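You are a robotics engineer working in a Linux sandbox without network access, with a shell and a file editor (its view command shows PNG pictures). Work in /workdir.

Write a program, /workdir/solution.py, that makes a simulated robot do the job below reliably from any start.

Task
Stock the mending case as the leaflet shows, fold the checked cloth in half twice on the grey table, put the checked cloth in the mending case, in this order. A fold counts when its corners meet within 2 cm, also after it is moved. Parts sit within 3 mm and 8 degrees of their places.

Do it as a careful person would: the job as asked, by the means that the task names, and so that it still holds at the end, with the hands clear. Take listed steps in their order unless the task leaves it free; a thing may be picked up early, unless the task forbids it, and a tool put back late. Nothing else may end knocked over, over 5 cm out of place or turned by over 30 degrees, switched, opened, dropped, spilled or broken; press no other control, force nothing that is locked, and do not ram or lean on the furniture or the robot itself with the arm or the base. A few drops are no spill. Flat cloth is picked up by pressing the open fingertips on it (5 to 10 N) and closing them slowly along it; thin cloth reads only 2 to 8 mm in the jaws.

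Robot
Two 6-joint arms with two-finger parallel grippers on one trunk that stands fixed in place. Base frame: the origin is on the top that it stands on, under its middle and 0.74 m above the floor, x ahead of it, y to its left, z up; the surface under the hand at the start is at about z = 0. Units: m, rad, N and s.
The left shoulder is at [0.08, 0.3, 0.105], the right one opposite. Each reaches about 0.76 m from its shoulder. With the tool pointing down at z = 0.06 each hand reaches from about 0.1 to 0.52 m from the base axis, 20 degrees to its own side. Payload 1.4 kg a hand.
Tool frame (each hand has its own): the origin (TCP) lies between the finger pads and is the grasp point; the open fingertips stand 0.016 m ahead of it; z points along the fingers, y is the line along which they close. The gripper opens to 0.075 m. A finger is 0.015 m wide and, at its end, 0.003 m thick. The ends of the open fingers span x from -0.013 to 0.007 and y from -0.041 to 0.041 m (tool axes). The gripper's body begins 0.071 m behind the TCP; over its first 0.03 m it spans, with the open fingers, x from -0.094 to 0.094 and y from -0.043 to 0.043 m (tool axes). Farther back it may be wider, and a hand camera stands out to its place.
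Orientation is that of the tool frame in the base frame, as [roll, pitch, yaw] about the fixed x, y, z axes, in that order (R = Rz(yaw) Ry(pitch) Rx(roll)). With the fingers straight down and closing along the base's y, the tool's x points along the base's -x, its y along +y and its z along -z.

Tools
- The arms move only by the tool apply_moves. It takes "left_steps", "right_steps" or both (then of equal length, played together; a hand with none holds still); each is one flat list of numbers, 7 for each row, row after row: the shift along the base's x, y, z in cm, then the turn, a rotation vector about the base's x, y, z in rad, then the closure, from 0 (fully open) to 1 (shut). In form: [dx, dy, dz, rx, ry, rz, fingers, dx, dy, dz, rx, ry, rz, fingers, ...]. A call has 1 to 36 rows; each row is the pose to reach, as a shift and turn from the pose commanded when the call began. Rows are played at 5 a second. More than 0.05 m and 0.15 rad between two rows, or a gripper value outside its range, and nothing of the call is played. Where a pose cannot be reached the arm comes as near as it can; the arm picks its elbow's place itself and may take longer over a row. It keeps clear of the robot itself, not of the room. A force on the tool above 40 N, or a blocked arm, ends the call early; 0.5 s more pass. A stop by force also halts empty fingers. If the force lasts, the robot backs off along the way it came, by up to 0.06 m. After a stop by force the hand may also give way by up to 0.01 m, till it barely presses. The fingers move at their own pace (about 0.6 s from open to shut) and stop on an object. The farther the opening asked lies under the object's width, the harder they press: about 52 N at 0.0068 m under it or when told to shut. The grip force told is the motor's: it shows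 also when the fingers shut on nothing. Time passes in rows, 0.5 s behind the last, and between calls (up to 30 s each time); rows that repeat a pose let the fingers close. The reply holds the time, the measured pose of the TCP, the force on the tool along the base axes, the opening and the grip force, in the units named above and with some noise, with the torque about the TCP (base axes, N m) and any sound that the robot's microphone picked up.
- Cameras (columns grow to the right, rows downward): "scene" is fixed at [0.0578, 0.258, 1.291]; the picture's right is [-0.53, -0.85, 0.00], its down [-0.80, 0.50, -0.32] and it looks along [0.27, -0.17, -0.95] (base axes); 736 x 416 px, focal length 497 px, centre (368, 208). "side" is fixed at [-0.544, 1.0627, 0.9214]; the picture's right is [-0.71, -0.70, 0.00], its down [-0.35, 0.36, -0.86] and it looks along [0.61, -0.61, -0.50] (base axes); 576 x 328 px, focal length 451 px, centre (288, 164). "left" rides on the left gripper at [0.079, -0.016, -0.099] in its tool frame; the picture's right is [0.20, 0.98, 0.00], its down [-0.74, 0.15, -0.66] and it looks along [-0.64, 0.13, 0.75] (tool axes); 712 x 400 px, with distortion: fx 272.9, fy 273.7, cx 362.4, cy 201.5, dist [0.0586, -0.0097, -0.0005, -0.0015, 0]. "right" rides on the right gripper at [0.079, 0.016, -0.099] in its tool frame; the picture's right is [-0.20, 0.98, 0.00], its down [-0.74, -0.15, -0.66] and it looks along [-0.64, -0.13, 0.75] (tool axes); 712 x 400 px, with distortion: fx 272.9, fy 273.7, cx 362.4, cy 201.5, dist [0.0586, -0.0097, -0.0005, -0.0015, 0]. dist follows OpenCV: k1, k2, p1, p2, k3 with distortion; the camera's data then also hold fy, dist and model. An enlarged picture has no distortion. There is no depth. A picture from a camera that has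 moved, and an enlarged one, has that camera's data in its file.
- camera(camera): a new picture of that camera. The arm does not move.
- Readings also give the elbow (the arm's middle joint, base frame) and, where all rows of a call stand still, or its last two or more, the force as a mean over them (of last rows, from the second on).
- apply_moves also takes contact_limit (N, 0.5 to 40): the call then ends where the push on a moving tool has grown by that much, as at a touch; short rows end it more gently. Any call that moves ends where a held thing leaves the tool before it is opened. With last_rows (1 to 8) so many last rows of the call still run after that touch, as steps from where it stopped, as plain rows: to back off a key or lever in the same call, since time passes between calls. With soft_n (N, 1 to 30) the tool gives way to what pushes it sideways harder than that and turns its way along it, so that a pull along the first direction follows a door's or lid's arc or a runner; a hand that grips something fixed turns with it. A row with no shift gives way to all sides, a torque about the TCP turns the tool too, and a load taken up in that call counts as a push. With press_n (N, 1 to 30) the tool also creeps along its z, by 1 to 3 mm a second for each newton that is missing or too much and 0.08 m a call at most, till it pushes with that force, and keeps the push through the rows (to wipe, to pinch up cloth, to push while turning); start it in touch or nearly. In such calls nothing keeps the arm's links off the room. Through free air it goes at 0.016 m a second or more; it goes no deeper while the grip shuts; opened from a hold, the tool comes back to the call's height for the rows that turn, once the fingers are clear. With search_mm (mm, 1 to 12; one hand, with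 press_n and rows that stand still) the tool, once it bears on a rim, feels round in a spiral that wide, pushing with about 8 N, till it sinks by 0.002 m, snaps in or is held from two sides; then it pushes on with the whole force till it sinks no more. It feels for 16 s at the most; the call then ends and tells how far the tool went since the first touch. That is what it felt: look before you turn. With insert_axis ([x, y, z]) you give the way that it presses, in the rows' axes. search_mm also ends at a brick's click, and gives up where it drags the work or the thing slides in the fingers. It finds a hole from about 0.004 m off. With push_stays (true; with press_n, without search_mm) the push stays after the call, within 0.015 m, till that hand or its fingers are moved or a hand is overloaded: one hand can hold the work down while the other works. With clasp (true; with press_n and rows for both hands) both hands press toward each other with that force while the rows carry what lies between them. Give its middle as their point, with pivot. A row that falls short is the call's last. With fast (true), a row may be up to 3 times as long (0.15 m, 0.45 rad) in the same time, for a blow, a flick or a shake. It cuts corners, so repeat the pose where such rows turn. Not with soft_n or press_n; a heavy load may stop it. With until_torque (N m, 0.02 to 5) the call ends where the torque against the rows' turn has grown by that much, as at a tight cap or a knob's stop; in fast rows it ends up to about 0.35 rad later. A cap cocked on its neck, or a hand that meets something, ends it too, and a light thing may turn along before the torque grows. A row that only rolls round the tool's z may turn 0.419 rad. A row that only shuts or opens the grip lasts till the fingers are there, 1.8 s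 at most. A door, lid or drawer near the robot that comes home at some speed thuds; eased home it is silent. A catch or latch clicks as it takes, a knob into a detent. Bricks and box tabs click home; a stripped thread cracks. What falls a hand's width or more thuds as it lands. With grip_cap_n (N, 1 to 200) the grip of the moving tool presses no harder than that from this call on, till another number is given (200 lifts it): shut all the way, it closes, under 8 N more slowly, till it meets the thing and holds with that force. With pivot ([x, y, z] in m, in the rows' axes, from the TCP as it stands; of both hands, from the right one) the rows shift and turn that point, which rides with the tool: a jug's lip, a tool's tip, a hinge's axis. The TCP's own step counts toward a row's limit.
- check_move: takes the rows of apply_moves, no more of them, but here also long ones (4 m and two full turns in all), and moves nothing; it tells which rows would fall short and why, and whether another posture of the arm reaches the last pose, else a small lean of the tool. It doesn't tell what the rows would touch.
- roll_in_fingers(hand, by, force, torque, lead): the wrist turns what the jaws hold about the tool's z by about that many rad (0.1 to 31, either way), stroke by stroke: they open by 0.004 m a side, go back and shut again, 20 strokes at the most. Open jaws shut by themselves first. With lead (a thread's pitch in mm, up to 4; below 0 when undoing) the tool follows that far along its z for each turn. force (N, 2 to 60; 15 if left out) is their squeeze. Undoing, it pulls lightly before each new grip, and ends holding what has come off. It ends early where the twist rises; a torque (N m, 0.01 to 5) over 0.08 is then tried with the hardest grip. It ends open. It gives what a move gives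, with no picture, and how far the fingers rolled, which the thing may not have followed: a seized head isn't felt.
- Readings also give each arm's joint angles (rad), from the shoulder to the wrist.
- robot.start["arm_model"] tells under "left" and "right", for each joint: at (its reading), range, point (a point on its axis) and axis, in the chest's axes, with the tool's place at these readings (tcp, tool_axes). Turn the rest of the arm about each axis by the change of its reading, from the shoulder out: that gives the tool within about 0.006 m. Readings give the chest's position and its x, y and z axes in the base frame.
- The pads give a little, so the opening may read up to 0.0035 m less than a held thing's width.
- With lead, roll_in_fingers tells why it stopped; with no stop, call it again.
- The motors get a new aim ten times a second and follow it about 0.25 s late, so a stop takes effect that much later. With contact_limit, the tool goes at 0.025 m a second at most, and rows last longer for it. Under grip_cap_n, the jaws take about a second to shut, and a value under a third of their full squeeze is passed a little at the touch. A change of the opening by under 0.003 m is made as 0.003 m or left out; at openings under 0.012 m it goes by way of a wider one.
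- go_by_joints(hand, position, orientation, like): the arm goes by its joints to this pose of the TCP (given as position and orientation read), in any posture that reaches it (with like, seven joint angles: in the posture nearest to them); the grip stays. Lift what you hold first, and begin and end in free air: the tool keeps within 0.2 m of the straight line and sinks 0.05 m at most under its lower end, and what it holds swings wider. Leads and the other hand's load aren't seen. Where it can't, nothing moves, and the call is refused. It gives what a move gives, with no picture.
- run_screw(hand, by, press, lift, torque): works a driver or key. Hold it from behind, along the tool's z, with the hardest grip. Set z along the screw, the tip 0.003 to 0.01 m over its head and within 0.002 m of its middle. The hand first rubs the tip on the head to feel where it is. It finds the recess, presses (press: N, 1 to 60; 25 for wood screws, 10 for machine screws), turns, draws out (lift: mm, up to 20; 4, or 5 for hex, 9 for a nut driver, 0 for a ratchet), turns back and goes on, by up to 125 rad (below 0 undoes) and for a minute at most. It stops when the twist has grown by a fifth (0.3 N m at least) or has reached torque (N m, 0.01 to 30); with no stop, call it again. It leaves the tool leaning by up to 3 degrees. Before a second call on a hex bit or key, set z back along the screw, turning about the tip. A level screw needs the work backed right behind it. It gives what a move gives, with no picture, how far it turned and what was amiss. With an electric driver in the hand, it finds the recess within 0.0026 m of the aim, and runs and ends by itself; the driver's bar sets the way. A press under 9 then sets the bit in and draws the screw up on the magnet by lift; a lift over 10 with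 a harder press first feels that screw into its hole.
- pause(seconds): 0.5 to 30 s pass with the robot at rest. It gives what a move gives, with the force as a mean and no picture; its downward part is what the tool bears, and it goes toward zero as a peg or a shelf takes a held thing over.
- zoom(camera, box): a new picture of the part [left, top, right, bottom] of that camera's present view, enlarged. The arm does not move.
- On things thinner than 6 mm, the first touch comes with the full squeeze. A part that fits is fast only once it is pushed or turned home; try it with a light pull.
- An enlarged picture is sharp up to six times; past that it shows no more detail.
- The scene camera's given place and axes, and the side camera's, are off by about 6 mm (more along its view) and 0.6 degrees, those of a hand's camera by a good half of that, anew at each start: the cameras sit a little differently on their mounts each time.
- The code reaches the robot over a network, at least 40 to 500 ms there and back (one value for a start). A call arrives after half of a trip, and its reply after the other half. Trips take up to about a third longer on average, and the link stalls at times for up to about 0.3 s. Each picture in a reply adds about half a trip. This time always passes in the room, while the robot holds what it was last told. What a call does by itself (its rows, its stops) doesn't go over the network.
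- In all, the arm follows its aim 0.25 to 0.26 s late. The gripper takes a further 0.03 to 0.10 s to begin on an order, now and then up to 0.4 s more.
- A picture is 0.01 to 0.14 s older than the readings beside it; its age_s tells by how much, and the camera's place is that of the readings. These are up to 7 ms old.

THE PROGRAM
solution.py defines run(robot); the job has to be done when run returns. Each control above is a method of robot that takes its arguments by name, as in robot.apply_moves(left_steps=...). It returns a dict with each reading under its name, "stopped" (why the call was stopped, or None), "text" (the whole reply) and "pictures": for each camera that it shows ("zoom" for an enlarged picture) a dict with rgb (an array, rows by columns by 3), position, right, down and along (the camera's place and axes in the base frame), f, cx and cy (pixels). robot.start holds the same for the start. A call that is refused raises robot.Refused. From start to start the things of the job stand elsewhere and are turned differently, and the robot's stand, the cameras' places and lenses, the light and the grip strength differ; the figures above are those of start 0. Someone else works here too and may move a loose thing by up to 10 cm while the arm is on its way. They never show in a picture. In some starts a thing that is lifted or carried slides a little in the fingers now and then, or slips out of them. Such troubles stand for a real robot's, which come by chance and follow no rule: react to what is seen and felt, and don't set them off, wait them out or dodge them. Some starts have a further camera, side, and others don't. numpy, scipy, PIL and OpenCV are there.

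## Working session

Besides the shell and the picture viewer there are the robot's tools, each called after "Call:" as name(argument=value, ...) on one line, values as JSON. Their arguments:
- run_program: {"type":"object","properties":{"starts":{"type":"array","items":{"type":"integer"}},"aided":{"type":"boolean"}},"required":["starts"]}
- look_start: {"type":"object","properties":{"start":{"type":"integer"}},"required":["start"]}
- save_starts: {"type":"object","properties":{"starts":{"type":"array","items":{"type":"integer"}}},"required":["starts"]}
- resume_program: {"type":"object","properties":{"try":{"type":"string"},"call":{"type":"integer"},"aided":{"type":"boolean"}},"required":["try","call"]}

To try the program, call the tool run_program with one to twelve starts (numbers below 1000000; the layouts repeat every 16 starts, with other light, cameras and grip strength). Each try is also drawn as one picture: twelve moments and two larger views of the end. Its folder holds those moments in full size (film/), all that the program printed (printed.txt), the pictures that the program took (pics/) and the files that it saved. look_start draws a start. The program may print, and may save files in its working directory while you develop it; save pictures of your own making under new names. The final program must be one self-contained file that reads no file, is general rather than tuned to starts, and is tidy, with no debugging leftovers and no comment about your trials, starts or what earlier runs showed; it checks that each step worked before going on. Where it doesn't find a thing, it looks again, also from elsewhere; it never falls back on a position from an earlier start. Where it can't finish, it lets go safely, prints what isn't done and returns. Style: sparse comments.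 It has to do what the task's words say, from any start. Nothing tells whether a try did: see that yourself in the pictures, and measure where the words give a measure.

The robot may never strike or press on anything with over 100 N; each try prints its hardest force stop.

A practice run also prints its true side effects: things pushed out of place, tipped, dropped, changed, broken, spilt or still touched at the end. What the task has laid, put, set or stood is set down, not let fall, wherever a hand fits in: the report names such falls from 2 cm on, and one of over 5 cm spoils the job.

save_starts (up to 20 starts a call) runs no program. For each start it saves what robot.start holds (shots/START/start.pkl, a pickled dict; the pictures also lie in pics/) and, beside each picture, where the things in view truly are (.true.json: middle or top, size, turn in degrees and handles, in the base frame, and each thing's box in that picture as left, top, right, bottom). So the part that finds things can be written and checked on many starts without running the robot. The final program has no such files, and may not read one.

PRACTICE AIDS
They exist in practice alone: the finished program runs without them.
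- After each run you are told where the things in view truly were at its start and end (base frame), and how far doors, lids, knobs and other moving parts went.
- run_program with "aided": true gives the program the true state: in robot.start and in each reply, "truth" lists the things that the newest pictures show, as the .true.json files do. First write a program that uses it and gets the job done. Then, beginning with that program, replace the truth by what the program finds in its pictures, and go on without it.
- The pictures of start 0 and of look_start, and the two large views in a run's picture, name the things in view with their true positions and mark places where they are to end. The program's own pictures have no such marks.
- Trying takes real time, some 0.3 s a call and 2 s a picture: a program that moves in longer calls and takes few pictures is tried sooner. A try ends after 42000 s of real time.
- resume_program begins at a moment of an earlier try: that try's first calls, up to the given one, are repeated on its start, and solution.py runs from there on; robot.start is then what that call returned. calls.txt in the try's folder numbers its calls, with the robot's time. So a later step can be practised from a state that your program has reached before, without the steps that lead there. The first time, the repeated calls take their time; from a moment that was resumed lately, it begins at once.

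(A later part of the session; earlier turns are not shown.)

```bash
cd /workdir && cat src/7_cloth.py
```

```text
# -------------------------------------------------------- seeing the cloth

CLOTH, LAYER = .333, .00105


def cloth_evidence(views, points, doubt=.2):
    """Above zero where the views show blue at the points, below zero where they show none."""
    points, evidence = points + 2 * LAYER * Z, 0
    for view in views:
        pixels, weight = view.project(points), view.eye[2] / ((points - view.eye) ** 2).sum(-1)
        evidence = evidence + weight * (lookup(view.blueness, pixels) - doubt) * view.shows(pixels)
    return evidence


class Sheet:
    """The rectangle round the cloth, and the share of it that the cloth fills."""

    def __init__(self, frame, size, filled=1.):
        self.frame, self.size, self.filled = frame, np.array(size), filled
    def __repr__(self): return f'sheet {np.round(place(self.frame)[:2] * 1000)} {heading(self.frame[:3, 0]):.2f} {np.round(self.size * 1000)} {self.filled:.2f}'  #D

    def folds(self, play=.04, filled=.78):
        """How often the cloth is folded in half; None if its outline fits no such folds."""
        halved = self.size < .75 * CLOTH
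        return halved.sum() if self.filled > filled and (abs(self.size - CLOTH / (1 + halved)) < play).all() else None

    def points(self, spare=0.):
        return apply(self.frame, grid(*[np.linspace(-half, half, 12) for half in self.size / 2 + spare], [0]))

    def edges(self):
        """For each edge: a frame in its middle with x inward, and the cloth's length and width from there."""
        return [(self.frame @ pose(0 * Z, rot(i * PI / 2 * Z)) @ pose(-self.size[i % 2] / 2 * X), *np.roll(self.size, i))
                for i in range(4)]

    def facing(self, direction):
        """The same rectangle with its x axis as near to the direction as can be."""
        edge, *size = max(self.edges(), key=lambda each: each[0][:3, 0] @ direction)
        return Sheet(pose(place(self.frame), edge), size, self.filled)

    def arc(self, drift, turn):
        """Closely spaced motions that drift and turn the cloth evenly; the drift turns along with the cloth."""
        middle = place(self.frame)
        shares = np.pad(np.linspace(0, 1, int((norm(drift) + .11 * abs(turn)) / .011) + 2), 2, 'edge')
        chords = (shares * np.sinc(shares * turn / 2 / PI))[:, None] * (rot(np.outer(shares * turn / 2, Z)) @ drift)
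        return pose(middle + chords, rot(np.outer(shares * turn, Z))) @ pose(-middle)

    def tows(self, drift, turn):
        """Spots by which to tow the cloth so that friction turns it as asked, each with the drift that fits it."""
        middle = place(self.frame)
        rests, spots = (self.points(spare) - middle for spare in (-.01, -.035))
        drifts = drift + grid(span(.24, .01), span(.24, .01), [0])
        drags = unit(drifts[:, None] + turn * np.cross(Z, rests))
        force, moment = drags.mean(1), np.cross(rests, drags)[..., 2:].mean(1)
        off_line = abs(force @ np.cross(Z, spots).T - moment) / (norm(force)[:, None] + 1e-6)
        misfit = norm(drifts - drift)[:, None] + 5 * off_line + .2 * abs(unit(force) @ spots.T - .04)
        return zip(misfit.min(0), middle + spots, drifts[misfit.argmin(0)])


def find_sheet(views, room, direction):
    step = .0015
    along_x, along_y = span(TABLE_HALF[0], step), span(TABLE_HALF[1], step)
    points = room.grounded(apply(room.table, grid(along_x, along_y, [0]))).reshape(len(along_x), -1, 3)
    blue = (cloth_evidence(views, points) > 0).astype(np.uint8)
    blue[blue > 0] = body_distance(points[blue > 0] + .01 * Z) > .01
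    blue = cv2.morphologyEx(blue, cv2.MORPH_OPEN, np.ones((3, 3)))
    blue = cv2.morphologyEx(blue, cv2.MORPH_CLOSE, cv2.getStructuringElement(cv2.MORPH_ELLIPSE, (31, 31)))
    _, labels, stats, _ = cv2.connectedComponentsWithStats(blue)
    areas = np.r_[0, stats[1:, cv2.CC_STAT_AREA]] * step ** 2
    if areas.max() < .004:
        return None
    middle, size, degrees = cv2.minAreaRect(points[labels == areas.argmax(), :2].astype(np.float32))
    return Sheet(planar(np.array([*middle, np.radians(degrees)])), size, areas.max() / np.prod(size)).facing(direction)


def find_corner(views, guess, along, across, reach=.03):
    """The corner near the guess from which the cloth extends along and across; None if there is none."""
    for outside, inside, step, turns in ((reach + .02, reach + .04, .002, span(.24, .06)), (.032, .06, .0008, span(.15, .025))):
        steps = np.arange(-outside, inside, step)
        fits = []
        for turn in turns:
            axes = np.array([along, across]) @ rot(turn * Z).T
            evidence = cloth_evidence(views, guess + grid(steps, steps) @ axes, .08).reshape(len(steps), -1) * step ** 2
            sums = evidence[::-1, ::-1].cumsum(0).cumsum(1)[::-1, ::-1]
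            offset = steps[[*np.unravel_index(sums.argmax(), sums.shape)]] - step / 2
            fits.append((sums.max() - evidence.clip(0).sum(), (evidence > 0).sum() * step ** 2, offset, axes))
        _, area, offset, (along, across) = max(fits, key=lambda fit: fit[0])
        if area < .0004 or offset.min() < .006 - outside:
            return None
        guess = guess + offset @ [along, across]
    return guess


# ----------------------------------------------------------------- folding

PINCH_FORCE, PIN_FORCE = 9, 3.5
T = dict(arc=((.028, .06), (.011, .032), (.009, .03)), hang=.34, inset=.027, cap=25, deep=.033, sweep=.07, land=(-.021, -.021), side=.001, force=18, lead=.01)  #D


def squeeze(rig, poses, opening, shut=.001, cap=200):
    """Shut the fingers slowly while the hands take the poses given for each opening."""
    openings = np.r_[np.linspace(opening, .012, 10)[1:], np.full(8, shut)]
    for _ in range(4):
        try:
            return rig.play({arm: ([posed(max(each, .01)) for each in openings], openings)
                             for arm, posed in poses.items()}, grip_cap_n=cap)
        except Stopped as stop:
            # Cloth that gives way between the fingers is reported as a lost hold.
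            if 'left the tool' not in str(stop):
                raise
            openings = openings[openings <= max(shut, *(arm.gap for arm in poses))]


class Fold:
    """Both hands pinch up the far end of the cloth and bring it onto the other end."""

    def __init__(self, rig, sheet):
        self.rig, self.arms = rig, rig.arms
        edge, _, width = min(sheet.edges(), key=lambda each: each[0][0, 0])
        self.onward = edge[:3, 0]
        self.corners = {arm: place(edge) - width / 2 * self.inward(arm) for arm in self.arms}
        self.insets, self.splays = dict(zip(self.arms, self.INSETS)), dict(zip(self.arms, self.SPLAYS))

    def inward(self, arm):
        return np.cross(Z, self.onward) * (1 if arm is self.rig.left else -1)

    def tool(self, arm, onward, height, tilt=0., opening=0.):
        """The pose with the rear fingertip at this place from the hand's corner; a tilt points the fingers back."""
        turn = rot(tilt * np.cross(Z, self.onward))
        matrix = turn @ hand_down(heading(self.inward(arm)), self.splays[arm])
        point = self.corners[arm] + self.insets[arm] * self.inward(arm) + onward * self.onward
        return at_tip(point + (height + .006 * abs(matrix[2, 0])) * Z + opening / 2 * turn @ self.onward, matrix)

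    def go(self, *stops, arms=None, step=.012, opening=None):
        self.rig.carry({arm: [self.tool(arm, *stop) for stop in stops] for arm in arms or self.arms}, step, opening)

    def see_corners(self, arms, toward, reach=.03):
        overview = self.rig.look(np.vstack([corner + grid([-.1, .1], [-.1, .1], [0]) for corner in self.corners.values()]))
        for arm in arms:
            corner = find_corner([arm.look(), overview], self.corners[arm], toward * self.onward, self.inward(arm), reach)
            dev_corner(arm, corner)  #D
            if corner is None:
                raise Trouble('a corner of the cloth is not where it should be')
            self.corners[arm] = corner

    def spacing(self):
        return norm(self.corners[self.rig.left] - self.corners[self.rig.right])

    def square_up(self, middle):
        spacing, self.onward = self.spacing() + self.STRETCH, -X
        self.corners = {arm: middle - spacing / 2 * self.inward(arm) for arm in self.arms}

    def within_reach(self):
        """Splay the hands as far as they need to reach their corners; returns whether that is enough."""
        for arm in self.arms:
            while not arm.reaches(np.array([self.tool(arm, -.016, height) for height in (-.01, .02)]), .08).all():
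                self.splays[arm] += .04
                if self.splays[arm] > .82:
                    return False
        return True

    def take_up(self):
        arms = self.arms
        for arm in arms:
            arm.set_opening(.04)
            arm.travel(*arm.leaning([shifted(self.tool(arm, .05, .05), -.07 * (self.LAYERS - 1) * self.inward(arm))]))
        for attempt in range(4):
            self.pinch(arms, attempt)
            dev('GAP', *[arm.gap * 1000 for arm in self.arms])  #D
            arms = [arm for arm in self.arms if arm.gap < 1.3 * LAYER]
            if not arms:
                return
        raise Trouble('the fingers did not catch the cloth')

    def pinch(self, arms, attempt):
        """Gather the edge between one fingertip on the cloth and one that sweeps in from beside it."""
        depth = T['deep'] if self.LAYERS > 1 else .032
        opening = depth + .008 + .002 * attempt

        def tool(arm, height, gap):
            if self.LAYERS == 1:
                return self.tool(arm, depth - opening, height, -.03, gap)
            return self.tool(arm, depth, height, -.0022 / max(gap, .025), -gap)

        for arm in arms:
            arm.set_opening(opening)
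        self.rig.carry({arm: [tool(arm, .04, opening)] for arm in arms})
        self.see_corners(arms, 1)
        self.within_reach()
        for arm in arms:
            arm.settle(tool(arm, .002 + .005 * self.LAYERS, opening))
        self.rig.play({arm: ([arm.pressing(tool(arm, 0, opening), PINCH_FORCE * share) for share in (0, .3, .6, 1, 1)], None)
                       for arm in arms})
        dev_now(self.rig, 'pressed'); dev_look(arms)  #D
        squeeze(self.rig, {arm: lambda gap, arm=arm: arm.pressing(tool(arm, 0, gap), PINCH_FORCE) for arm in arms}, opening)
        dev_now(self.rig, 'shut'); dev_look(arms)  #D
        self.rig.carry({arm: [shifted(arm.tool, height * Z) for height in (0, .012)] for arm in arms}, .006)

    def settle(self, *stop):
        for arm in self.arms:
            arm.settle(self.tool(arm, *stop), .008)

    def pin_and_open(self, onward, toward, opening):
        """Hold the cloth down with one finger while the other one opens, a little higher, onward or back."""
        openings = np.r_[0, 0, np.linspace(0, opening, 7)]
        forces = np.minimum(2 * np.arange(9), PIN_FORCE)
        self.rig.play({arm: ([arm.pressing(self.tool(arm, onward + min(toward, 0) * gap, 0, -T['sweep'] * toward, gap), force)
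                              for gap, force in zip(openings, forces)], openings) for arm in self.arms})
        self.rig.carry({arm: [shifted(arm.tool, height * Z) for height in (.006, .05)] for arm in self.arms}, .008)
        dev_now(self.rig, 'open')  #D

    def stroke(self, onward, toward, length):
        self.go(*[(onward - .012, .05, -.08 * toward)] * 3, opening=0)
        self.go((onward - .012, .014, -.08 * toward), (onward, .008, -.08 * toward), step=.008)
        self.pin_and_open(onward, toward, length)

    def leave(self):
        self.rig.carry({arm: [shifted(arm.goal, .02 * Z), shifted(arm.goal, .05 * Z - .06 * self.inward(arm))] for arm in self.arms})
        [arm.look() for arm in self.arms]  #D


class FirstFold(Fold):
    """The cloth is lifted and laid down turned over, so that the crease left by the pinch ends up lying flat."""
    LAYERS, INSETS, SPLAYS, STRETCH = 1, (.021, .021), (.15, .15), .011
    SHORT, SKEW, ALONG = .018, .018, .009

    def aim_at_other_end(self):
        """Take the corners of the lying end as the goal, as far as the spacing of the held ones allows."""
        (left, right), spacing = self.arms, self.spacing()
        self.see_corners(self.arms, 1, .05)
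        dev_held(self.arms); dev_now(self.rig, 'aimed')  #D
        self.corners[right] = self.corners[right] + self.SKEW * self.onward
        across = unit(self.corners[right] - self.corners[left])
        middle = (self.corners[left] + self.corners[right]) / 2 + self.ALONG * across
        self.onward = np.cross(across, Z)
        self.corners = {left: middle - spacing / 2 * across, right: middle + spacing / 2 * across}
        self.within_reach()

    def make(self, beside):
        self.take_up()
        self.go((.02, .08, .1), (.02, .16, .4))
        self.square_up(beside + [.47, .19, 0])
        self.go((.01, .27, .8), (.01, T['hang'], 1.1), (.01, T['hang'], 1.1))
        dev_now(self.rig, 'hanging'); self.rig.look()  #D
        self.splays = dict(zip(self.arms, self.SPLAYS))
        self.go((.035, .31, 1), (.075, .28, .8), (.2, .16, .3))
        dev_now(self.rig, 'trailing'); dev_look(self.arms)  #D
        self.corners = {arm: corner + .045 * self.onward for arm, corner in self.corners.items()}
        self.go((.115, .12, .1), (.06, .06))
        short = self.SHORT
        self.aim_at_other_end()
        arc = [(short + back, height) for back, height in T['arc']]
        self.go(arc[0], arc[1], arc[1])
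        self.aim_at_other_end()
        self.go(arc[2], (short + .002, .012))
        self.settle(short, .007)
        dev_now(self.rig, 'down'); dev_look(self.arms)  #D
        gaps = np.array([.008, .02, .035, .05, .05])
        self.rig.play({arm: ([self.tool(arm, short - .85 * gap, .008, 0, gap) for gap in gaps], gaps) for arm in self.arms})
        dev_now(self.rig, 'wide'); dev_look(self.arms)  #D
        self.go((short - .044, .04, 0, .05), step=.008)
        dev_now(self.rig, 'open'); dev_look(self.arms)  #D
        self.go(*[(short - .007, .04)] * 2, opening=0)
        self.settle(short - .007, .022)
        self.rig.play({arm: ([arm.pressing(self.tool(arm, short - .014 + height / 3, height), force) for height, force in
                              ((.016, 0), (.012, 1), (.008, 2), (.004, 3), (.002, 4), (.002, 4), (.002, 0), (.01, 0))], None) for arm in self.arms})
        dev_now(self.rig, 'flat')  #D
        self.leave()
        return Sheet(pose(np.mean([*self.corners.values()], 0) - CLOTH / 4 * X), [CLOTH / 2, CLOTH])


class SecondFold(Fold):
    """The far end is turned over onto the near one. The right hand has the corners, the left one the first fold."""
    LAYERS, INSETS, SPLAYS, STRETCH = 2, (.028, .028), (.6, .55), .005

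    def see_corners(self, arms, toward, reach=.03):
        """The raised first fold looks nearer than it is, so its corner is put at the known width."""
        super().see_corners(arms, toward, reach)
        left, right = self.arms
        if left in arms:
            width = (self.corners[left] - self.corners[right]) @ self.inward(right)
            dev('NOTE width', width * 1000)  #D
            self.corners[left] = self.corners[left] + (CLOTH / 2 - width) * self.inward(right)

    def make(self, beside):
        self.insets[self.rig.right] = T['inset']  #D
        self.take_up()
        self.go((.05, .08))
        self.square_up(beside + [.28, .16, 0])
        self.splays = dict(zip(self.arms, (.68, .44)))
        self.go((-.14, .17, .3), (-.18, .17, .5), (-.09, .12, .3), (-.06, .05, .3))
        before = dict(self.corners)
        self.see_corners([self.rig.right], -1, .05)
        dev_held(self.arms); dev('aim', (self.corners[self.rig.right] - before[self.rig.right]) * 1000)  #D
        turn = rot(-(self.corners[self.rig.right] - before[self.rig.right])[1] / CLOTH * Z)
        self.onward = turn @ self.onward
        self.corners = {arm: self.corners[self.rig.right] + turn @ (before[arm] - before[self.rig.right])
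                        + land * self.onward + T['side'] * Y for arm, land in zip(self.arms, T['land'])}
        self.go((-.025, .04, .3), (-.004, .016, .35))
        self.settle(0, .01, .35)
        dev_now(self.rig, 'down')  #D
        self.stroke_open()
        self.leave()
        return Sheet(pose(np.mean([*self.corners.values()], 0) + (CLOTH / 4 - .02) * X), [CLOTH / 2, CLOTH / 2])

    def stroke_open(self):
        """Let go of the pinched ridge, which now lies folded back, and stroke it flat."""
        gaps = np.array([.008, .016, .026, .036, .036])
        self.rig.play({arm: ([self.tool(arm, 0, .01, .35, gap) for gap in gaps], gaps) for arm in self.arms})
        dev_now(self.rig, 'wide'); [arm.look() for arm in self.arms]  #D
        self.go((0, .032, .1, .036), (0, .05, 0, .036), step=.006)
        dev_now(self.rig, 'open'); [arm.look() for arm in self.arms]  #D
        for inset in (.026, .012):
            self.insets[self.rig.right] = inset
            self.stroke(-.016, 1, .06)


TOW_PATH = [(.11, -.015, 0), (0, 0, 0), (-.055, .018, 0), (-.102, -.008, 0), (-.106, -.055, 0), (-.086, -.095, 0)]


def astride(corner, lean, inward, height, gap):
    """The pose over a corner with the inner fingertip at this place and the outer one a little lower."""
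    turn = rot(-.003 / max(gap + .003, .024) * Y)
    return corner @ at_tip([inward, 0, height] - gap / 2 * turn @ X, turn @ hand_down(-PI / 2, lean))


class Folder:
    """Folds the cloth and lays it in the case."""

    def __init__(self, rig):
        self.rig, self.room, self.failures = rig, rig.room, 0
        self.sheet = self.peak = None
        self.tray = self.room.case @ pose(TRAY_MIDDLE, rot(PI / 2 * Z))
        self.beside = max(self.tray[1, 3] + .15, .55 * self.tray[1, 3] + .08) * Y

    def survey(self):
        """See all of the cloth, with a hand camera too where the scene camera's sight is blocked."""
        rig = self.rig
        area = self.sheet.points(.04) if self.sheet else self.room.free_spots(.05)
        direction, views = self.sheet.frame[:3, 0] if self.sheet else X, []
        for attempt in range(5):
            if attempt < 2:
                for arm in rig.arms:
                    arm.stand_aside(area)
                views = [rig.look(area + .3 * (area - area.mean(0)))]
            else:
                views += self.look_closer(area[cloth_evidence(views, area) == 0] if self.sheet else area)
            self.sheet = find_sheet(views, self.room, direction)
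            area = self.sheet.points(.015) if self.sheet else self.room.free_spots(.05)
            if self.sheet and (cloth_evidence(views, area) == 0).mean() <= .02 * attempt:
                dev_cloth(self.sheet)  #D
                return self.sheet
        raise Trouble('the cloth was not found')

    def look_closer(self, points):
        for arm in sorted(self.rig.arms, key=lambda arm: norm(points.mean(0) - place(arm.root))):
            tools = arm.viewpoints(points.mean(0), (.24, .42), 1500, .025)
            tools = tools[tools[:, 2, 3] > .1]
            with suppress(Trouble):
                arm.go_to_any(tools[np.argsort(.01 * arm.effort(tools) - arm.sees(tools, points).mean(1))])
                return [arm.look()]
        return []

    def slides(self, goal, turn):
        """Fingertip spots, drift and turn of slides toward the goal, best first. An open cloth needs both hands."""
        rig, sheet, middle = self.rig, self.sheet, place(self.sheet.frame)
        long = sheet.size > .75 * CLOTH
        across = Y if long.all() else sheet.frame[:3, long.argmax()] * np.sign(sheet.frame[1, long.argmax()])
        choices = []
        for part in (turn, .75 * turn, turn / 2, 0):
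            drift, left_over = rot(-part / 2 * Z) @ (goal - middle) / np.sinc(part / 2 / PI), .12 * abs(turn - part)
            if long.any():
                lead = .06 * unit(drift)[0] * long.all()
                choices += [(left_over + abs(ahead - lead) / 2, dict(zip(rig.arms, middle + ahead * X + np.outer([.12, -.12], across))),
                             drift, part) for ahead in span(.06 if long.all() else .03, .03)]
            if not long.all():
                choices += [(left_over + misfit + .01 * norm(spot - place(arm.root)), {arm: spot}, fitting, part)
                            for misfit, spot, fitting in sheet.tows(drift, part) for arm in rig.arms]
        return [choice[1:] for choice in sorted(choices, key=lambda choice: choice[0])]

    def plan_slides(self, goal, turn):
        """The cloth's motions and the hands' ways for the slides that there is room for."""
        def room_round(points):
            return np.minimum(self.room.distance(points), body_distance(points)).min()

        def ways_for(arm, points, turns):
            for twist in (0, .5, -.5, 1, -1):
                yaws = heading(arm.outward(points.mean(0))) + turns - turns.mean() + twist
                way = np.array(arm.leaning(at_tip(points, hand_down(yaws))))
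                if arm.clearance(shifted(way, (.01 + points[0, 2]) * Z), 0, alone=True).min() > .012:
                    yield way

        def apart(ways):
            joints = [backward(arm.root, way) for arm, way in zip(self.rig.arms, ways)]
            return min(self.rig.left.apart(*joints).min(), .04) if ways[1:] else .04

        area = self.sheet.points(-.008) + .012 * Z
        for spots, drift, part in self.slides(goal, turn):
            motions = self.sheet.arc(drift, part)
            tracks = {arm: self.room.grounded(apply(motions, [spot])[:, 0]) for arm, spot in spots.items()}
            if any(abs(norm(flat(track - place(arm.root))) - .39).max() > .2 for arm, track in tracks.items()):
                continue
            if room_round(apply(motions, area)) < min(room_round(area) - .005, .005):
                continue
            ways = max(product(*(ways_for(arm, track, heading(motions[:, :3, 0])) for arm, track in tracks.items())),
                       key=apart, default=None)
            if ways and apart(ways) > .02:
                yield motions, dict(zip(spots, ways))

    def slide(self, goal, turn):
        """Slide the cloth along an arc under the fingertips."""
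        rig = self.rig
        for motions, ways in islice(self.plan_slides(goal, turn), 6):
            with suppress(Trouble):
                for arm in rig.arms:
                    if arm not in ways:
                        arm.stand_aside(apply(motions[::4], self.sheet.points(.05)).reshape(-1, 3))
                for arm, way in ways.items():
                    arm.set_opening(0)
                    arm.travel(arm.raised(way[0], .05))
                if rig.allows({arm: [*way, arm.raised(way[-1], .06)] for arm, way in ways.items()}):
                    break
        else:
            raise Trouble('there is no room to slide the cloth')
        rig.carry({arm: [shifted(way[0], .01 * Z)] for arm, way in ways.items()})
        rig.play({arm: ([arm.pressing(tool, min(2 * row, 3)) for row, tool in enumerate(way)], None)
                  for arm, way in ways.items()})
        rig.carry({arm: [shifted(way[-1], .05 * Z)] for arm, way in ways.items()})
        self.sheet.frame = motions[-4] @ self.sheet.frame
        dev('slide', goal, turn, *[arm.side for arm in ways], *[tip(w[[0, -1]])[:, :2].round(2).ravel() for w in ways.values()], 'expect', self.sheet)  #D
        self.survey()

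    def arrange(self, goal, yaw, play=.016):
        for attempt in range(7):
            turn = rotvec(pose(goal, rot(yaw * Z)) @ inverse(self.sheet.frame))[2]
            if max(.13 * abs(turn), norm(place(self.sheet.frame) - goal)) < play + .003 * attempt:
                return
            self.slide(goal, turn)
        raise Trouble('the cloth does not slide')

    def fold(self, kind):
        if kind is FirstFold:
            self.sheet = self.sheet.facing(X)
            self.arrange(self.beside + [.3, .16, 0], 0)
        else:
            self.arrange(self.beside + [.285, .125, 0], -PI / 2)
        fold = kind(self.rig, self.sheet)
        if not fold.within_reach():
            raise Trouble('the cloth is out of reach')
        dev('splays', *fold.splays.values()); save_state(self, self.rig, f'ready{kind.LAYERS}')  #D
        self.sheet = fold.make(self.beside)
        self.survey()

    def fold_twice(self):
        folds = self.survey().folds()
        while folds != 2:
            if folds is None:
                raise Trouble('the cloth does not lie flat and square')
            self.fold((FirstFold, SecondFold)[folds])
            if self.sheet.folds() != folds + 1:
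                raise Trouble('a fold did not come out right')
            save_state(self, self.rig, f'fold{folds + 1}')  #D
            folds += 1

    def pinch_peak(self, arm, depth):
        """Take hold of the corner where both folds meet. Returns its frame, with x along the diagonal."""
        peak = min((edge @ pose(-width / 2 * Y, rot(PI / 4 * Z)) for edge, _, width in self.sheet.edges()),
                   key=lambda corner: norm(place(corner) - self.peak))
        peak[:3, 3], opening = self.room.grounded(place(peak)), depth + .008
        leans = np.arange(0, .9, .02)
        tools = astride(peak, leans, depth, .025, opening)
        lean = leans[(arm.reaches(tools, .08) + np.minimum(arm.clearance(tools, opening), .015)).argmax()]
        arm.set_opening(opening)
        arm.travel(*arm.leaning([astride(peak, lean, depth, .05, opening)]))
        arm.settle(astride(peak, lean, depth, .025, opening))
        arm.look()  #D
        arm.follow([arm.pressing(astride(peak, lean, depth, height, opening), share * T['force'])
                    for height, share in ((.014, 0), (.008, 0), (.004, .3), (.004, .7), (.004, 1), (.004, 1))])
        squeeze(self.rig, {arm: lambda gap: arm.pressing(
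            astride(peak, lean, depth + min(opening - gap, T['lead']), .004, gap), T['force'])}, opening, 0, T['cap'])
        arm.look(); dev_cloth('shut')  #D
        with suppress(Stopped):
            self.rig.carry({arm: [shifted(arm.tool, height * Z) for height in (0, .035)]})
        dev('GAP', arm.gap * 1000); arm.look(); dev_cloth('lifted')  #D
        if arm.gap < .7 * LAYER:
            raise Trouble('the fingers did not catch the folded cloth')
        return peak

    def draw_in(self, depth):
        """Tow the cloth over the side wall of the case, and swing it round so that it ends square to the tray."""
        rig, arm = self.rig, self.rig.right
        rig.left.stand_aside(grid(np.linspace(.1, .55, 8), np.linspace(-.4, .2, 12), [0]))
        peak = inverse(self.tray) @ self.pinch_peak(arm, depth)
        trailing, way = apply(peak, .15 * X), []
        for stop in [stop for stop in TOW_PATH[:-3] if stop[0] < peak[0, 3]] + TOW_PATH[-3:]:
            for spot in np.linspace(place(peak), stop, int(norm(stop - place(peak)) / .011) + 2)[1:]:
                peak = pose(spot, rot(heading(trailing - spot) * Z))
                trailing = apply(peak, .15 * X)
                way.append(self.tray @ peak @ at_tip([.04, 0, .043], hand_down(-PI / 2)))
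        try:
            rig.carry({arm: way + [shifted(way[-1], self.tray[:3, :3] @ [.002, .012, -.03])]})
        finally:
            self.peak = tip(arm.tool)
        arm.look(); dev_cloth('laid'); dev('GAP', arm.gap * 1000)  #D
        arm.follow([shifted(arm.goal, gap / 4 * Z) for gap in (.012, .02, .03)], [.012, .02, .03])
        arm.withdraw()
        self.sheet.frame = self.tray

    def overhang(self):
        square = Sheet(inverse(self.tray) @ self.sheet.frame, [CLOTH / 2] * 2)
        return abs(square.points()[:, :2]).max() - (CASE_SIDE - WALL)

    def stow(self):
        if self.failures:
            self.survey()
        if self.peak is None:
            self.arrange(flat(apply(self.tray, [.275, .02, 0])), -PI / 2, .025)
            self.peak = place(self.sheet.frame) + CLOTH / 4 * (X - Y)
            save_state(self, self.rig, 'slid')  #D
        if self.overhang() > .05:
            self.draw_in(.045 + .004 * self.failures)
            self.survey()
        for _ in range(3):
            dev('NOTE overhang', self.overhang() * 1000)  #D
            if self.overhang() < .004:
                return
            self.slide(flat(place(self.tray)), PI / 4 - (heading(self.sheet.frame[:3, 0]) + PI / 4) % (PI / 2))
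        if self.overhang() > .01:
            raise Trouble('the cloth does not lie inside the case')

    def recover(self):
        """Lower what the hands hold, open them and lift them clear."""
        for arm in self.rig.arms:
            arm.retake_aim()
        holding = [arm for arm in self.rig.arms if arm.opening < .002 and arm.gap > .7 * LAYER]
        if holding:
            with suppress(Trouble):
                self.rig.carry({arm: [shifted(arm.goal, min(.02 - tip(arm.goal)[2], 0) * Z)] for arm in holding})
        for arm in self.rig.arms:
            if arm in holding or tip(arm.tool)[2] < .04:
                arm.set_opening(max(arm.gap, .03))
                arm.withdraw()

    def persist(self, step):
        for self.failures in range(4):
            try:
                return step()
            except Trouble as trouble:
                dev('TROUBLE', trouble, [(x.name, x.lineno) for x in traceback.extract_tb(trouble.__traceback__)])  #D
                reason = trouble
                self.recover()
        raise reason
```

```bash
cd /workdir && cat src/8_run.py x/c13.py x/var.py rb.py f2.py ls2; cat src/dev_hooks.py
```

```text
# ----------------------------------------------------------------- the job

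def run(robot):
    rig = Rig(robot)
    ahead, faults = ['stock the case', 'fold the cloth twice', 'put the cloth in the case'], []
    try:
        learn_room(rig)
        faults += Stocker(rig).stock_all()
        ahead.pop(0)
        folder = Folder(rig)
        save_state(folder, rig, 'stocked')  #D
        for step in (folder.fold_twice, folder.stow):
            folder.persist(step)
            ahead.pop(0)
        if folder.sheet.folds(.025, .85) != 2:
            faults.append('the corners of the folded cloth may not meet within 2 cm')
    except Trouble as trouble:
        faults.append(f'{", ".join(ahead)} ({trouble})')
    dev('END', faults)  #D
    print('Not done: ' + '; '.join(faults) if faults else 'Done.')

def run(robot):
  try:
    f,rig=resume(robot); T.update(now=1,room=1,look=1)
    fold=SecondFold(rig,f.sheet); fold.within_reach(); f.sheet=fold.make(f.beside); f.survey(); save_state(f,rig,'fold2')
  except Exception as e: dev('CRASH',repr(e),[(x.name,x.lineno) for x in traceback.extract_tb(e.__traceback__)])
VAR={n:dict(look=1) for n in range(300)}
"""rb.py GLOB TAG main.py...: build with all matching states embedded; resume() picks by arm position"""
import sys,glob,subprocess,base64,zlib,re
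fs=sorted(sum([glob.glob(f'runs/{g}/state_{sys.argv[2]}.pkl') for g in sys.argv[1].split(',')],[]))
open('x/_st.py','w').write('import base64,zlib\nSTATES=[zlib.decompress(base64.b64decode(s)) for s in '+repr([base64.b64encode(zlib.compress(open(f,'rb').read())) for f in fs])+']\n')
for f in fs:
    d=f.rsplit('/',1)[0]; tag=f.split('state_')[1][:-4]; log=open(d+'/log.txt').read()
    off=int(open(d+'/calls.txt').read().strip().split('\n')[-1].split()[0])-int(re.findall(r'^(\d+) \d+s',log,re.M)[-1])
    print(f"{d[5:]}:{tag}:{int(re.findall(r'(\d+) \d+s +STATE '+tag+chr(10),log)[-1])+off}",end=' ',flush=True)
subprocess.run(['python3','build.py','x/_st.py']+sys.argv[3:])
"""f2.py REGEX: offsets before fold 2 and after, relative to the mean of the bottom pair"""
import sys,os,re,numpy as np
A=[]
for r in sorted(os.listdir('runs')):
    if not re.match(sys.argv[1],r): continue
    pre=gap=held=''; 
    L=open(f'runs/{r}/log.txt').read().split('\n'); done=False; last=''
    for l in L:
        if ' cloth sheet' in l and '03:' in l and not done: pre=re.search(r'\| (.*) \| max',l)[1]; pre=re.sub(r' z\S+','',pre)
        if ' GAP' in l and not done: gap='/'.join(l.split()[3:])
        if re.search(r' held r\d',l) and not done: held=' '.join(l.split()[3:5])
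        if ' cloth sheet' in l and '@' in l:
            last=re.search(r'max (\d+)',l)[1]
            if not done:
                done=True; v={int(a):np.array(eval(b),float) for a,b in re.findall(r' (\d):(\S+)',l)}; v[0]=np.zeros(3); b=(v[1]+v[2])/2; first=last; top=l.split()[-2]; size=re.findall(r'\[[^]]*\]',l)[1]
    if done:
        o=[np.round(v[i]-b).astype(int) for i in (0,3,2)]; A.append(np.r_[tuple(o)]) if int(first)<26 else 0
        print(r.replace('_start','/'),pre,'|',gap,held,'|',*[f'{i}:'+','.join(map(str,x)) for i,x in zip((0,3,2),o)],size.replace('.',''),top[2:],'M',first,last)
print('mean',np.mean(A,0).round(1),'\nstd',np.std(A,0).round(1))
#!/usr/bin/env python3
import sys,os,re
for r in sorted(os.listdir('/workdir/runs')):
    if not re.match(sys.argv[1],r): continue
    o=[]
    for l in open(f'/workdir/runs/{r}/log.txt'):
        w=l.split()[2:]
        if not w: continue
        if w[0]=='cloth':
            m=re.search(r'\| (.*) \| max (\d+)',l)
            if int(m[2]): o.append((f"{w[1][:3]}[{m[1].split(' ',1)[1]}]" if '@' in m[1] and (sys.argv[2:] or 0) else '' if w[1]=='sheet' else w[1][:3])+f'M{m[2]}')
        elif w[0]=='GAP': o.append('g'+'/'.join(w[1:3]))
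        elif w[0] in('CRASH','TROUBLE','REFUSED'): o.append(' '.join(w)[:200])
    print(r.replace('_start','/'),*o)


import pickle, time, sys, traceback
np.set_printoptions(precision=4, suppress=True, linewidth=250)
D = dict(n=0, clock=0, truth=[], log=None, views=None, nv=0, all={})
def dev(*a, level=1):
    if D['log'] is None: D['log'] = open('log.txt', 'w')
    def f(x):
        if isinstance(x, (np.ndarray, float, np.floating)): return np.round(np.asarray(x, float), 1 if np.nanmax(np.abs(x), initial=0) > 3.2 else 4)
        return x
    if level <= 2: print(f"{D['n']} {D['clock']:.0f}s", ' ' * (level - 1) * 3, *map(f, a), file=D['log'], flush=True)
def keep(view, camera):
    if D['views'] is None: D['views'] = open('views.pkl', 'wb')
    rig = camera.rig; arm = getattr(rig, camera.name) if camera.name != 'scene' else None
    who = [f.name for f in traceback.extract_stack()[-7:-2] if f.name not in ('look', 'take')]
    view.number = D['nv']; D['nv'] += 1
    pickle.dump(dict(n=D['n'], camera=camera.name, focal=view.focal, centre=view.centre, frame=view.frame, cast=view.cast, screens=view.screens, truth=D['truth'], who=who,
                     case=rig.room.case, table=rig.room.table, leaflet=rig.room.leaflet, tool=arm and arm.tool, mount=arm and arm.mount, gap=arm and arm.gap, read=arm and arm.read_joints(),
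                     held=arm and arm.held and (arm.held.name, arm.held.foot, arm.held.axis), parts=[(p.name, p.foot, p.axis, p.known) for p in rig.room.parts]), D['views']); D['views'].flush()
    dev('view', view.number, camera.name, who[-1], level=2)
def note_call(rig, control, arguments, reply):
    D['n'] += 1; D['clock'] = reply.get('clock', D['clock'])
    if control in ('zoom', 'camera'): D['truth'] = reply.get('truth', []); rig.room.case is not None and true_corners(rig)
    if control == 'apply_moves':
        extra = [l for l in reply['text'].split('\n') if not l.startswith(('left_', 'right_', 'clock', 'chest', 'truth')) and 'joints allow' not in l]
        opts = {k: v for k, v in arguments.items() if 'steps' not in k}
        for h in ('left', 'right'):
            if h + '_steps' in arguments:
                dev('move', h[0], len(arguments[h + '_steps']) // 7, opts or '', place(getattr(rig, h).tool) * 1000, 'F', reply[h + '_contact_force'], 'gap', reply[h + '_finger_gap'], reply[h + '_finger_force'], *extra, level=1 if extra and not opts else 2)
def save_state(obj, rig, tag):
    robot, rig.robot = rig.robot, None
    def plain(o, memo={}):
        return o
    class P(pickle.Pickler):
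        def persistent_id(self, o):
            return o.__name__ if isinstance(o, type) and globals().get(o.__name__) is o and o.__module__ == Rig.__module__ else None
    with open(f'state_{tag}.pkl', 'wb') as f: P(f).dump(obj)
    rig.robot = robot; dev('STATE', tag)
def load_state(data):
    import io
    class U(pickle.Unpickler):
        def persistent_load(self, name): return globals()[name]
    return U(io.BytesIO(data)).load()
def resume(robot):
    robot.start = {**robot.start, **robot.pause(seconds=.5)} if 'left_position' not in robot.start else robot.start
    st = min(map(load_state, globals().get('STATES') or [STATE]), key=lambda s: sum(norm(np.array(getattr(s, 'rig', s).reading[k]) - robot.start[k]) for k in ('left_position', 'right_position')) + .01 * abs(getattr(s, 'rig', s).reading['clock'] - robot.start['clock'])); rig = getattr(st, 'rig', st); rig.robot = robot; rig.call('pause', seconds=.5)
    for a in rig.arms:
        a.opening = a.gap if a.read('finger_force') < 3 else 0
        if norm(place(a.aim) - place(a.read_pose)) > .012: a.retake_aim()
    return st, rig
def dev_cloth(tag):
    for c in D['truth']:
        if c['name'] == 'checked cloth':
            C = np.array(c['own_corners']) * 1000; d = np.sort(norm(C[:, None] - C)[np.triu_indices(4, 1)]); d = d[d < 120]
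            show = lambda v: ','.join(str(int(round(x))) for x in v)
            if len(d) == 2:
                text = ' '.join(f'{i}{j}:{show(C[j, :2] - C[i, :2])} z{show(C[[i, j], 2])}' for i in range(4) for j in range(i + 1, 4) if norm(C[i] - C[j]) < 120)
            elif len(d) == 6: text = f'@{show(C[:, :2].mean(0))} ' + ' '.join(f'{i}:{show(C[i] - C[0])}' for i in (3, 2, 1))
            else: text = ' '.join(map(show, C))
            dev('cloth', tag, '|', text, '| max', int(d.max(initial=0)), c['top_z'], c['lies_open'])
def true_corners(rig):
    for c in D['truth']:
        if c['name'] == 'mending case' and 'top' in c: D['tcase'] = np.array([c['top'][0] - .18, c['top'][1], 0])
    for c in D['truth']:
        if c['name'] == 'checked cloth' and 'tcase' in D: return apply(rig.room.case, np.array(c['own_corners']) - D['tcase'])
def dev_corner(arm, corner):
    C = true_corners(arm.rig)
    if corner is None: dev('corner', arm.side, None)
    elif C is not None:
        e = (C - corner) * 1000; dev('corner', arm.side[0], traceback.extract_stack()[-3].name, *[f'{i}:{x[0]:.0f},{x[1]:.0f},{x[2]:.0f}' for i, x in enumerate(e) if norm(x) < 45])
def dev_held(arms):
    C = true_corners(arms[0].rig)
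    if C is not None: dev('held', *[f'{a.side[0]}{i}:{x[0]:.0f},{x[1]:.0f},{x[2]:.0f}' for a in arms for i, x in enumerate(apply(inverse(a.tool), C) * 1000) if norm(x) < 70], 'gaps', *[a.gap * 1000 for a in arms])
def dev_now(rig, tag):
    if T.get('now'): rig.call('camera', camera='scene'); C = true_corners(rig); dev('now', tag, *[f'{x[0]:.0f},{x[1]:.0f},{x[2]:.0f}' for x in C * 1000], '|', *[f'{x[0]:.0f},{x[1]:.0f},{x[2]:.0f}' for a in rig.arms for x in [tip(a.tool) * 1000]])
def dev_room(arm, tools):
    if not T.get('room'): return
    j = backward(arm.root, np.array(tools)); hand = np.vstack([finger_balls(arm.gap), HAND_BALLS * arm.mirror]); sets = (*LINK_BALLS, hand)
    pts = np.concatenate([apply(f, b[:, :3]) for f, b in zip(links(arm.root, j), sets)], 1)
    d = arm.room.distance(pts) - np.vstack(sets)[:, 3]; own = self_clearance(arm.side, j, hand).min(); m = np.minimum(j - LOWER, UPPER - j).min()
    if d.min() < .012 or own < .012 or m < .02: dev('TIGHT', arm.side[0], [f.name for f in traceback.extract_stack()[-6:-2]], round(d.min() * 1000), pts.reshape(-1, 3)[d.argmin()].round(2), 'own', round(own * 1000), 'range', round(m, 2))
def virtual_parts(rig):
    rig.room.parts = [Part(n, apply(rig.room.case, [*SEATS[n][:2], SEATS[n][3]])) for n in ORDER]
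def dev_look(arms):
    if T.get('look'): [arm.look() for arm in arms]
def dev_drop(st):
    arm = st.arm; name = arm.held.name
    if name not in T.get('drop', {}): return
    share = T['drop'].pop(name); x, y, top, bottom = SEATS[name]
    def follow(tools, *a, **k):
        del arm.follow; arm.follow(tools[:max(1, int(share * len(tools)))])
    arm.follow = follow
    try: arm.go_to_any(shifted(st.standing_poses(st.seat(name))[0], (top - bottom + .016) * Z))
    except Trouble: arm.__dict__.pop('follow', 0)
    if T.get('tilt'):
        for lean in (.7, .5, .3):
            t = shifted(arm.goal @ pose(0 * Z, rot(-lean * Y)), .005 * Z)
            if arm.clearance([t], held=arm.held)[0] > .003: arm.glide(t); break
    arm.follow([arm.goal] * 4, [arm.held.shape.width + .02] * 4); arm.opening = 0
    dev('DROP', arm.held.moved(arm.tool)); arm.opening = arm.gap; raise Trouble('dropped')
Arm.halted = False
```

```bash
cd /workdir && python3 f2.py "13[56]"; ./ls2 "136"; python3 rb.py "136_start*" ready2 x/c13.py
```

```text
135/0 03:-13,0 12:-5,5 | 8.4/3.1 r0:0,-0,6 r3:-2,-1,-8 | 0:10,27,6 3:-16,8,6 2:-2,-1,0 [172 169] 025 M 32 31
135/13 03:-11,-3 12:-4,-3 | 2.8/1.8 r0:9,-2,5 r3:16,-1,-12 | 0:2,0,8 3:-2,-2,8 2:-2,-2,0 [177 175] 023 M 9 13
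135/2 03:-14,1 12:-6,4 | 2.8/3.4 r0:22,-11,4 r3:20,1,-11 | 0:-2,-5,9 3:0,-5,8 2:-6,1,0 [170 172] 03 M 12 12
135/45 03:-14,3 12:-7,7 | 3.4/2.7 r0:4,-2,4 r3:3,-1,-3 | 0:-10,-1,2 3:-14,2,0 2:-4,3,0 [174 170] 028 M 18 16
135/6 03:-14,-3 12:-6,2 | 3.0/3.2 r0:19,-3,3 r3:17,-5,-8 | 0:-3,-2,8 3:4,-6,8 2:-5,0,0 [179 190] 025 M 13 15
135/9 03:-9,-2 12:-3,-3 | 3.2/2.6 r0:10,0,-3 r3:4,1,-11 | 0:-5,-2,8 3:-15,-6,6 2:-1,-2,0 [174 177] 036 M 18 18
136/16 03:-13,2 12:-6,6 | 3.0/3.4 r0:20,-5,2 r3:8,-3,-12 | 0:0,-5,12 3:2,-4,8 2:-4,2,0 [176 174] 028 M 13 17
136/17 03:-12,-1 12:-5,-1 | 2.4/2.4 r0:10,-2,-3 r3:7,-1,-11 | 0:-36,6,6 3:-34,0,0 2:0,-2,0 [177 169] 039 M 36 31
136/18 03:-12,3 12:-4,2 | 3.1/2.9 r0:8,-2,-1 r3:4,-2,-12 | 0:0,-10,4 3:-14,2,4 2:-2,0,0 [178 172] 023 M 17 21
136/19 03:-12,0 12:-3,-3 | 2.3/2.9 r0:11,-1,-3 r3:5,0,-11 | 0:-11,6,6 3:-2,-9,8 2:-3,-3,0 [170 179] 019 M 17 14
136/20 03:-16,5 12:-9,7 | 7.9/3.5 r0:24,1,9 r3:18,0,-10 | 0:-4,-6,8 3:-1,-4,4 2:-4,2,0 [168 173] 026 M 12 18
136/23 03:-14,2 12:-6,7 | 3.1/3.4 r0:17,-1,1 r3:6,-1,-10 | 0:1,-8,6 3:-2,-2,2 2:-2,0,0 [175 174] 026 M 10 12
136/24 03:-14,4 12:-7,7 | 4.5/2.5 r0:15,-2,-1 r3:-1,-2,-11 | 0:-6,-7,5 3:-14,2,3 2:0,0,1 [170 175] 028 M 15 14
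136/25 03:-12,-2 12:-3,-2 | 2.2/2.9 r0:9,-1,4 r3:18,-5,-6 | 0:1,2,10 3:3,-2,10 2:-3,-2,0 [176 173] 021 M 11 18
136/26 03:-13,6 12:-4,5 | 3.4/3.2 r0:1,-2,5 r3:-6,-1,-4 | 0:-3,-2,5 3:-11,4,4 2:-2,2,0 [172 175] 023 M 14 14
136/27 03:-13,3 12:-5,5 | 3.9/2.0 r0:9,-3,6 r3:2,-1,-9 | 0:-5,-2,7 3:-18,4,4 2:1,-2,0 [174 170] 024 M 20 20
mean [-3.2 -3.   7.  -6.  -1.9  5.5 -2.6 -0.1  0.1] 
std [3.8 4.1 2.5 7.5 3.9 2.8 1.8 1.8 0.3]
136/16 TROUBLE brown it is no longer where it was g2.7/2.7 M14 M14 M14 M13 g3.0/3.4 M13 M14 shuM15 g2.7 lifM15 laiM17 g2.3 M17 M17
136/17 TROUBLE pin pot it is no longer where it was g2.7/2.7 M12 M12 g2.4/2.4 M36 M36 shuM34 g2.0 lifM34 laiM35 g2.0 M35 M31
136/18 g2.5/2.7 M13 M13 g3.1/2.9 M17 M17 shuM16 g3.1 lifM19 laiM18 g2.9 M19 M21
136/19 TROUBLE thimble stopped in row 7 (right hand): the held thing left the tool; the commanded pose is now the measured one g2.6/2.6 M12 M12 g2.3/2.9 M17 M17 shuM17 g3.8 lifM16 laiM15 g3.8 M15 M14
136/20 g2.7/2.7 M17 M16 g7.9/3.5 M12 M13 shuM12 g3.9 lifM13 laiM17 g3.9 M17 M18
136/21 TROUBLE pin pot stopped in row 1 (right hand): the held thing left the tool; the commanded pose is now the measured one TROUBLE pin pot it was not found TROUBLE pin pot it was not found TROUBLE pin pot it was not found TROUBLE pin pot it was not found TROUBLE pin pot it was not found TROUBLE pin pot it was not found TROUBLE teal it is no longer where it was g2.7/2.5 M17 M17 M17 M16 TROUBLE the cloth is out of reach [('persist', 2167), ('fold_twice', 2078), ('fold', 2068)] M16 M16 M17 M17 M16 M17 TROUBLE the cloth does not slide [('persist', 2167), ('fold_twice', 2078), ('fold', 2065), ('arrange', 2059)] M17 M16 M16 M16 TROUBLE the cloth is out of reach [('persist', 2167), ('fold_twice', 2078), ('fold', 2068)] M16 M17 M17 M17 M15 M17 TROUBLE the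 cloth does not slide [('persist', 2167), ('fold_twice', 2078), ('fold', 2065), ('arrange', 2059)]
136/22 TROUBLE tape measure the right arm cannot get there TROUBLE thimble the right arm fell short TROUBLE thimble the right arm fell short TROUBLE thimble the right arm fell short TROUBLE thimble the right arm fell short TROUBLE the right arm is too short [('persist', 2167), ('fold_twice', 2078), ('fold', 2070), ('make', 1858), ('take_up', 1787), ('pinch', 1813), ('squeeze', 1723), ('play', 1177)] TROUBLE the right arm is too short [('persist', 2167), ('fold_twice', 2078), ('fold', 2070), ('make', 1858), ('take_up', 1787), ('pinch', 1813), ('squeeze', 1723), ('play', 1177)] TROUBLE the right arm is too short [('persist', 2167), ('fold_twice', 2078), ('fold', 2070), ('make', 1858), ('take_up', 1787), ('pinch', 1813), ('squeeze', 1723), ('play', 1177)] TROUBLE the right arm is too short [('persist', 2167), ('fold_twice', 2078), ('fold', 2070), ('make', 1858), ('take_up', 1787), ('pinch', 1813), ('squeeze', 1723), ('play', 1177)]
136/23 g2.9/2.6 M14 M14 g3.1/3.4 M10 M11 shuM11 g3.4 lifM10 laiM9 g3.4 M10 M12
136/24 TROUBLE tape measure the right arm cannot get there TROUBLE tape measure the right arm cannot get there g2.6/2.7 M14 M14 M14 M14 g4.5/2.5 M15 M15 shuM15 g3.6 lifM15 laiM14 g3.6 M15 M14
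136/25 g2.6/2.7 M12 M12 g2.2/2.9 M11 M13 shuM17 g4.6 lifM18 laiM18 g4.2 M18
136/26 TROUBLE tape measure the right arm cannot get there TROUBLE thimble it is no longer where it was g2.7/2.1 M14 M14 g3.4/3.2 M14 M14 shuM13 g2.3 lifM14 laiM14 g2.2 M13 M14
136/27 TROUBLE thimble it was not found g2.8/2.7 M12 M13 g3.9/2.0 M20 M21 shuM21 g3.4 lifM21 laiM21 g3.4 M21 M20
136_start16:ready2:573 136_start17:ready2:537 136_start18:ready2:501 136_start19:ready2:500 136_start20:ready2:481 136_start23:ready2:513 136_start24:ready2:647 136_start25:ready2:487 136_start26:ready2:552 136_start27:ready2:601 2418 lines
```

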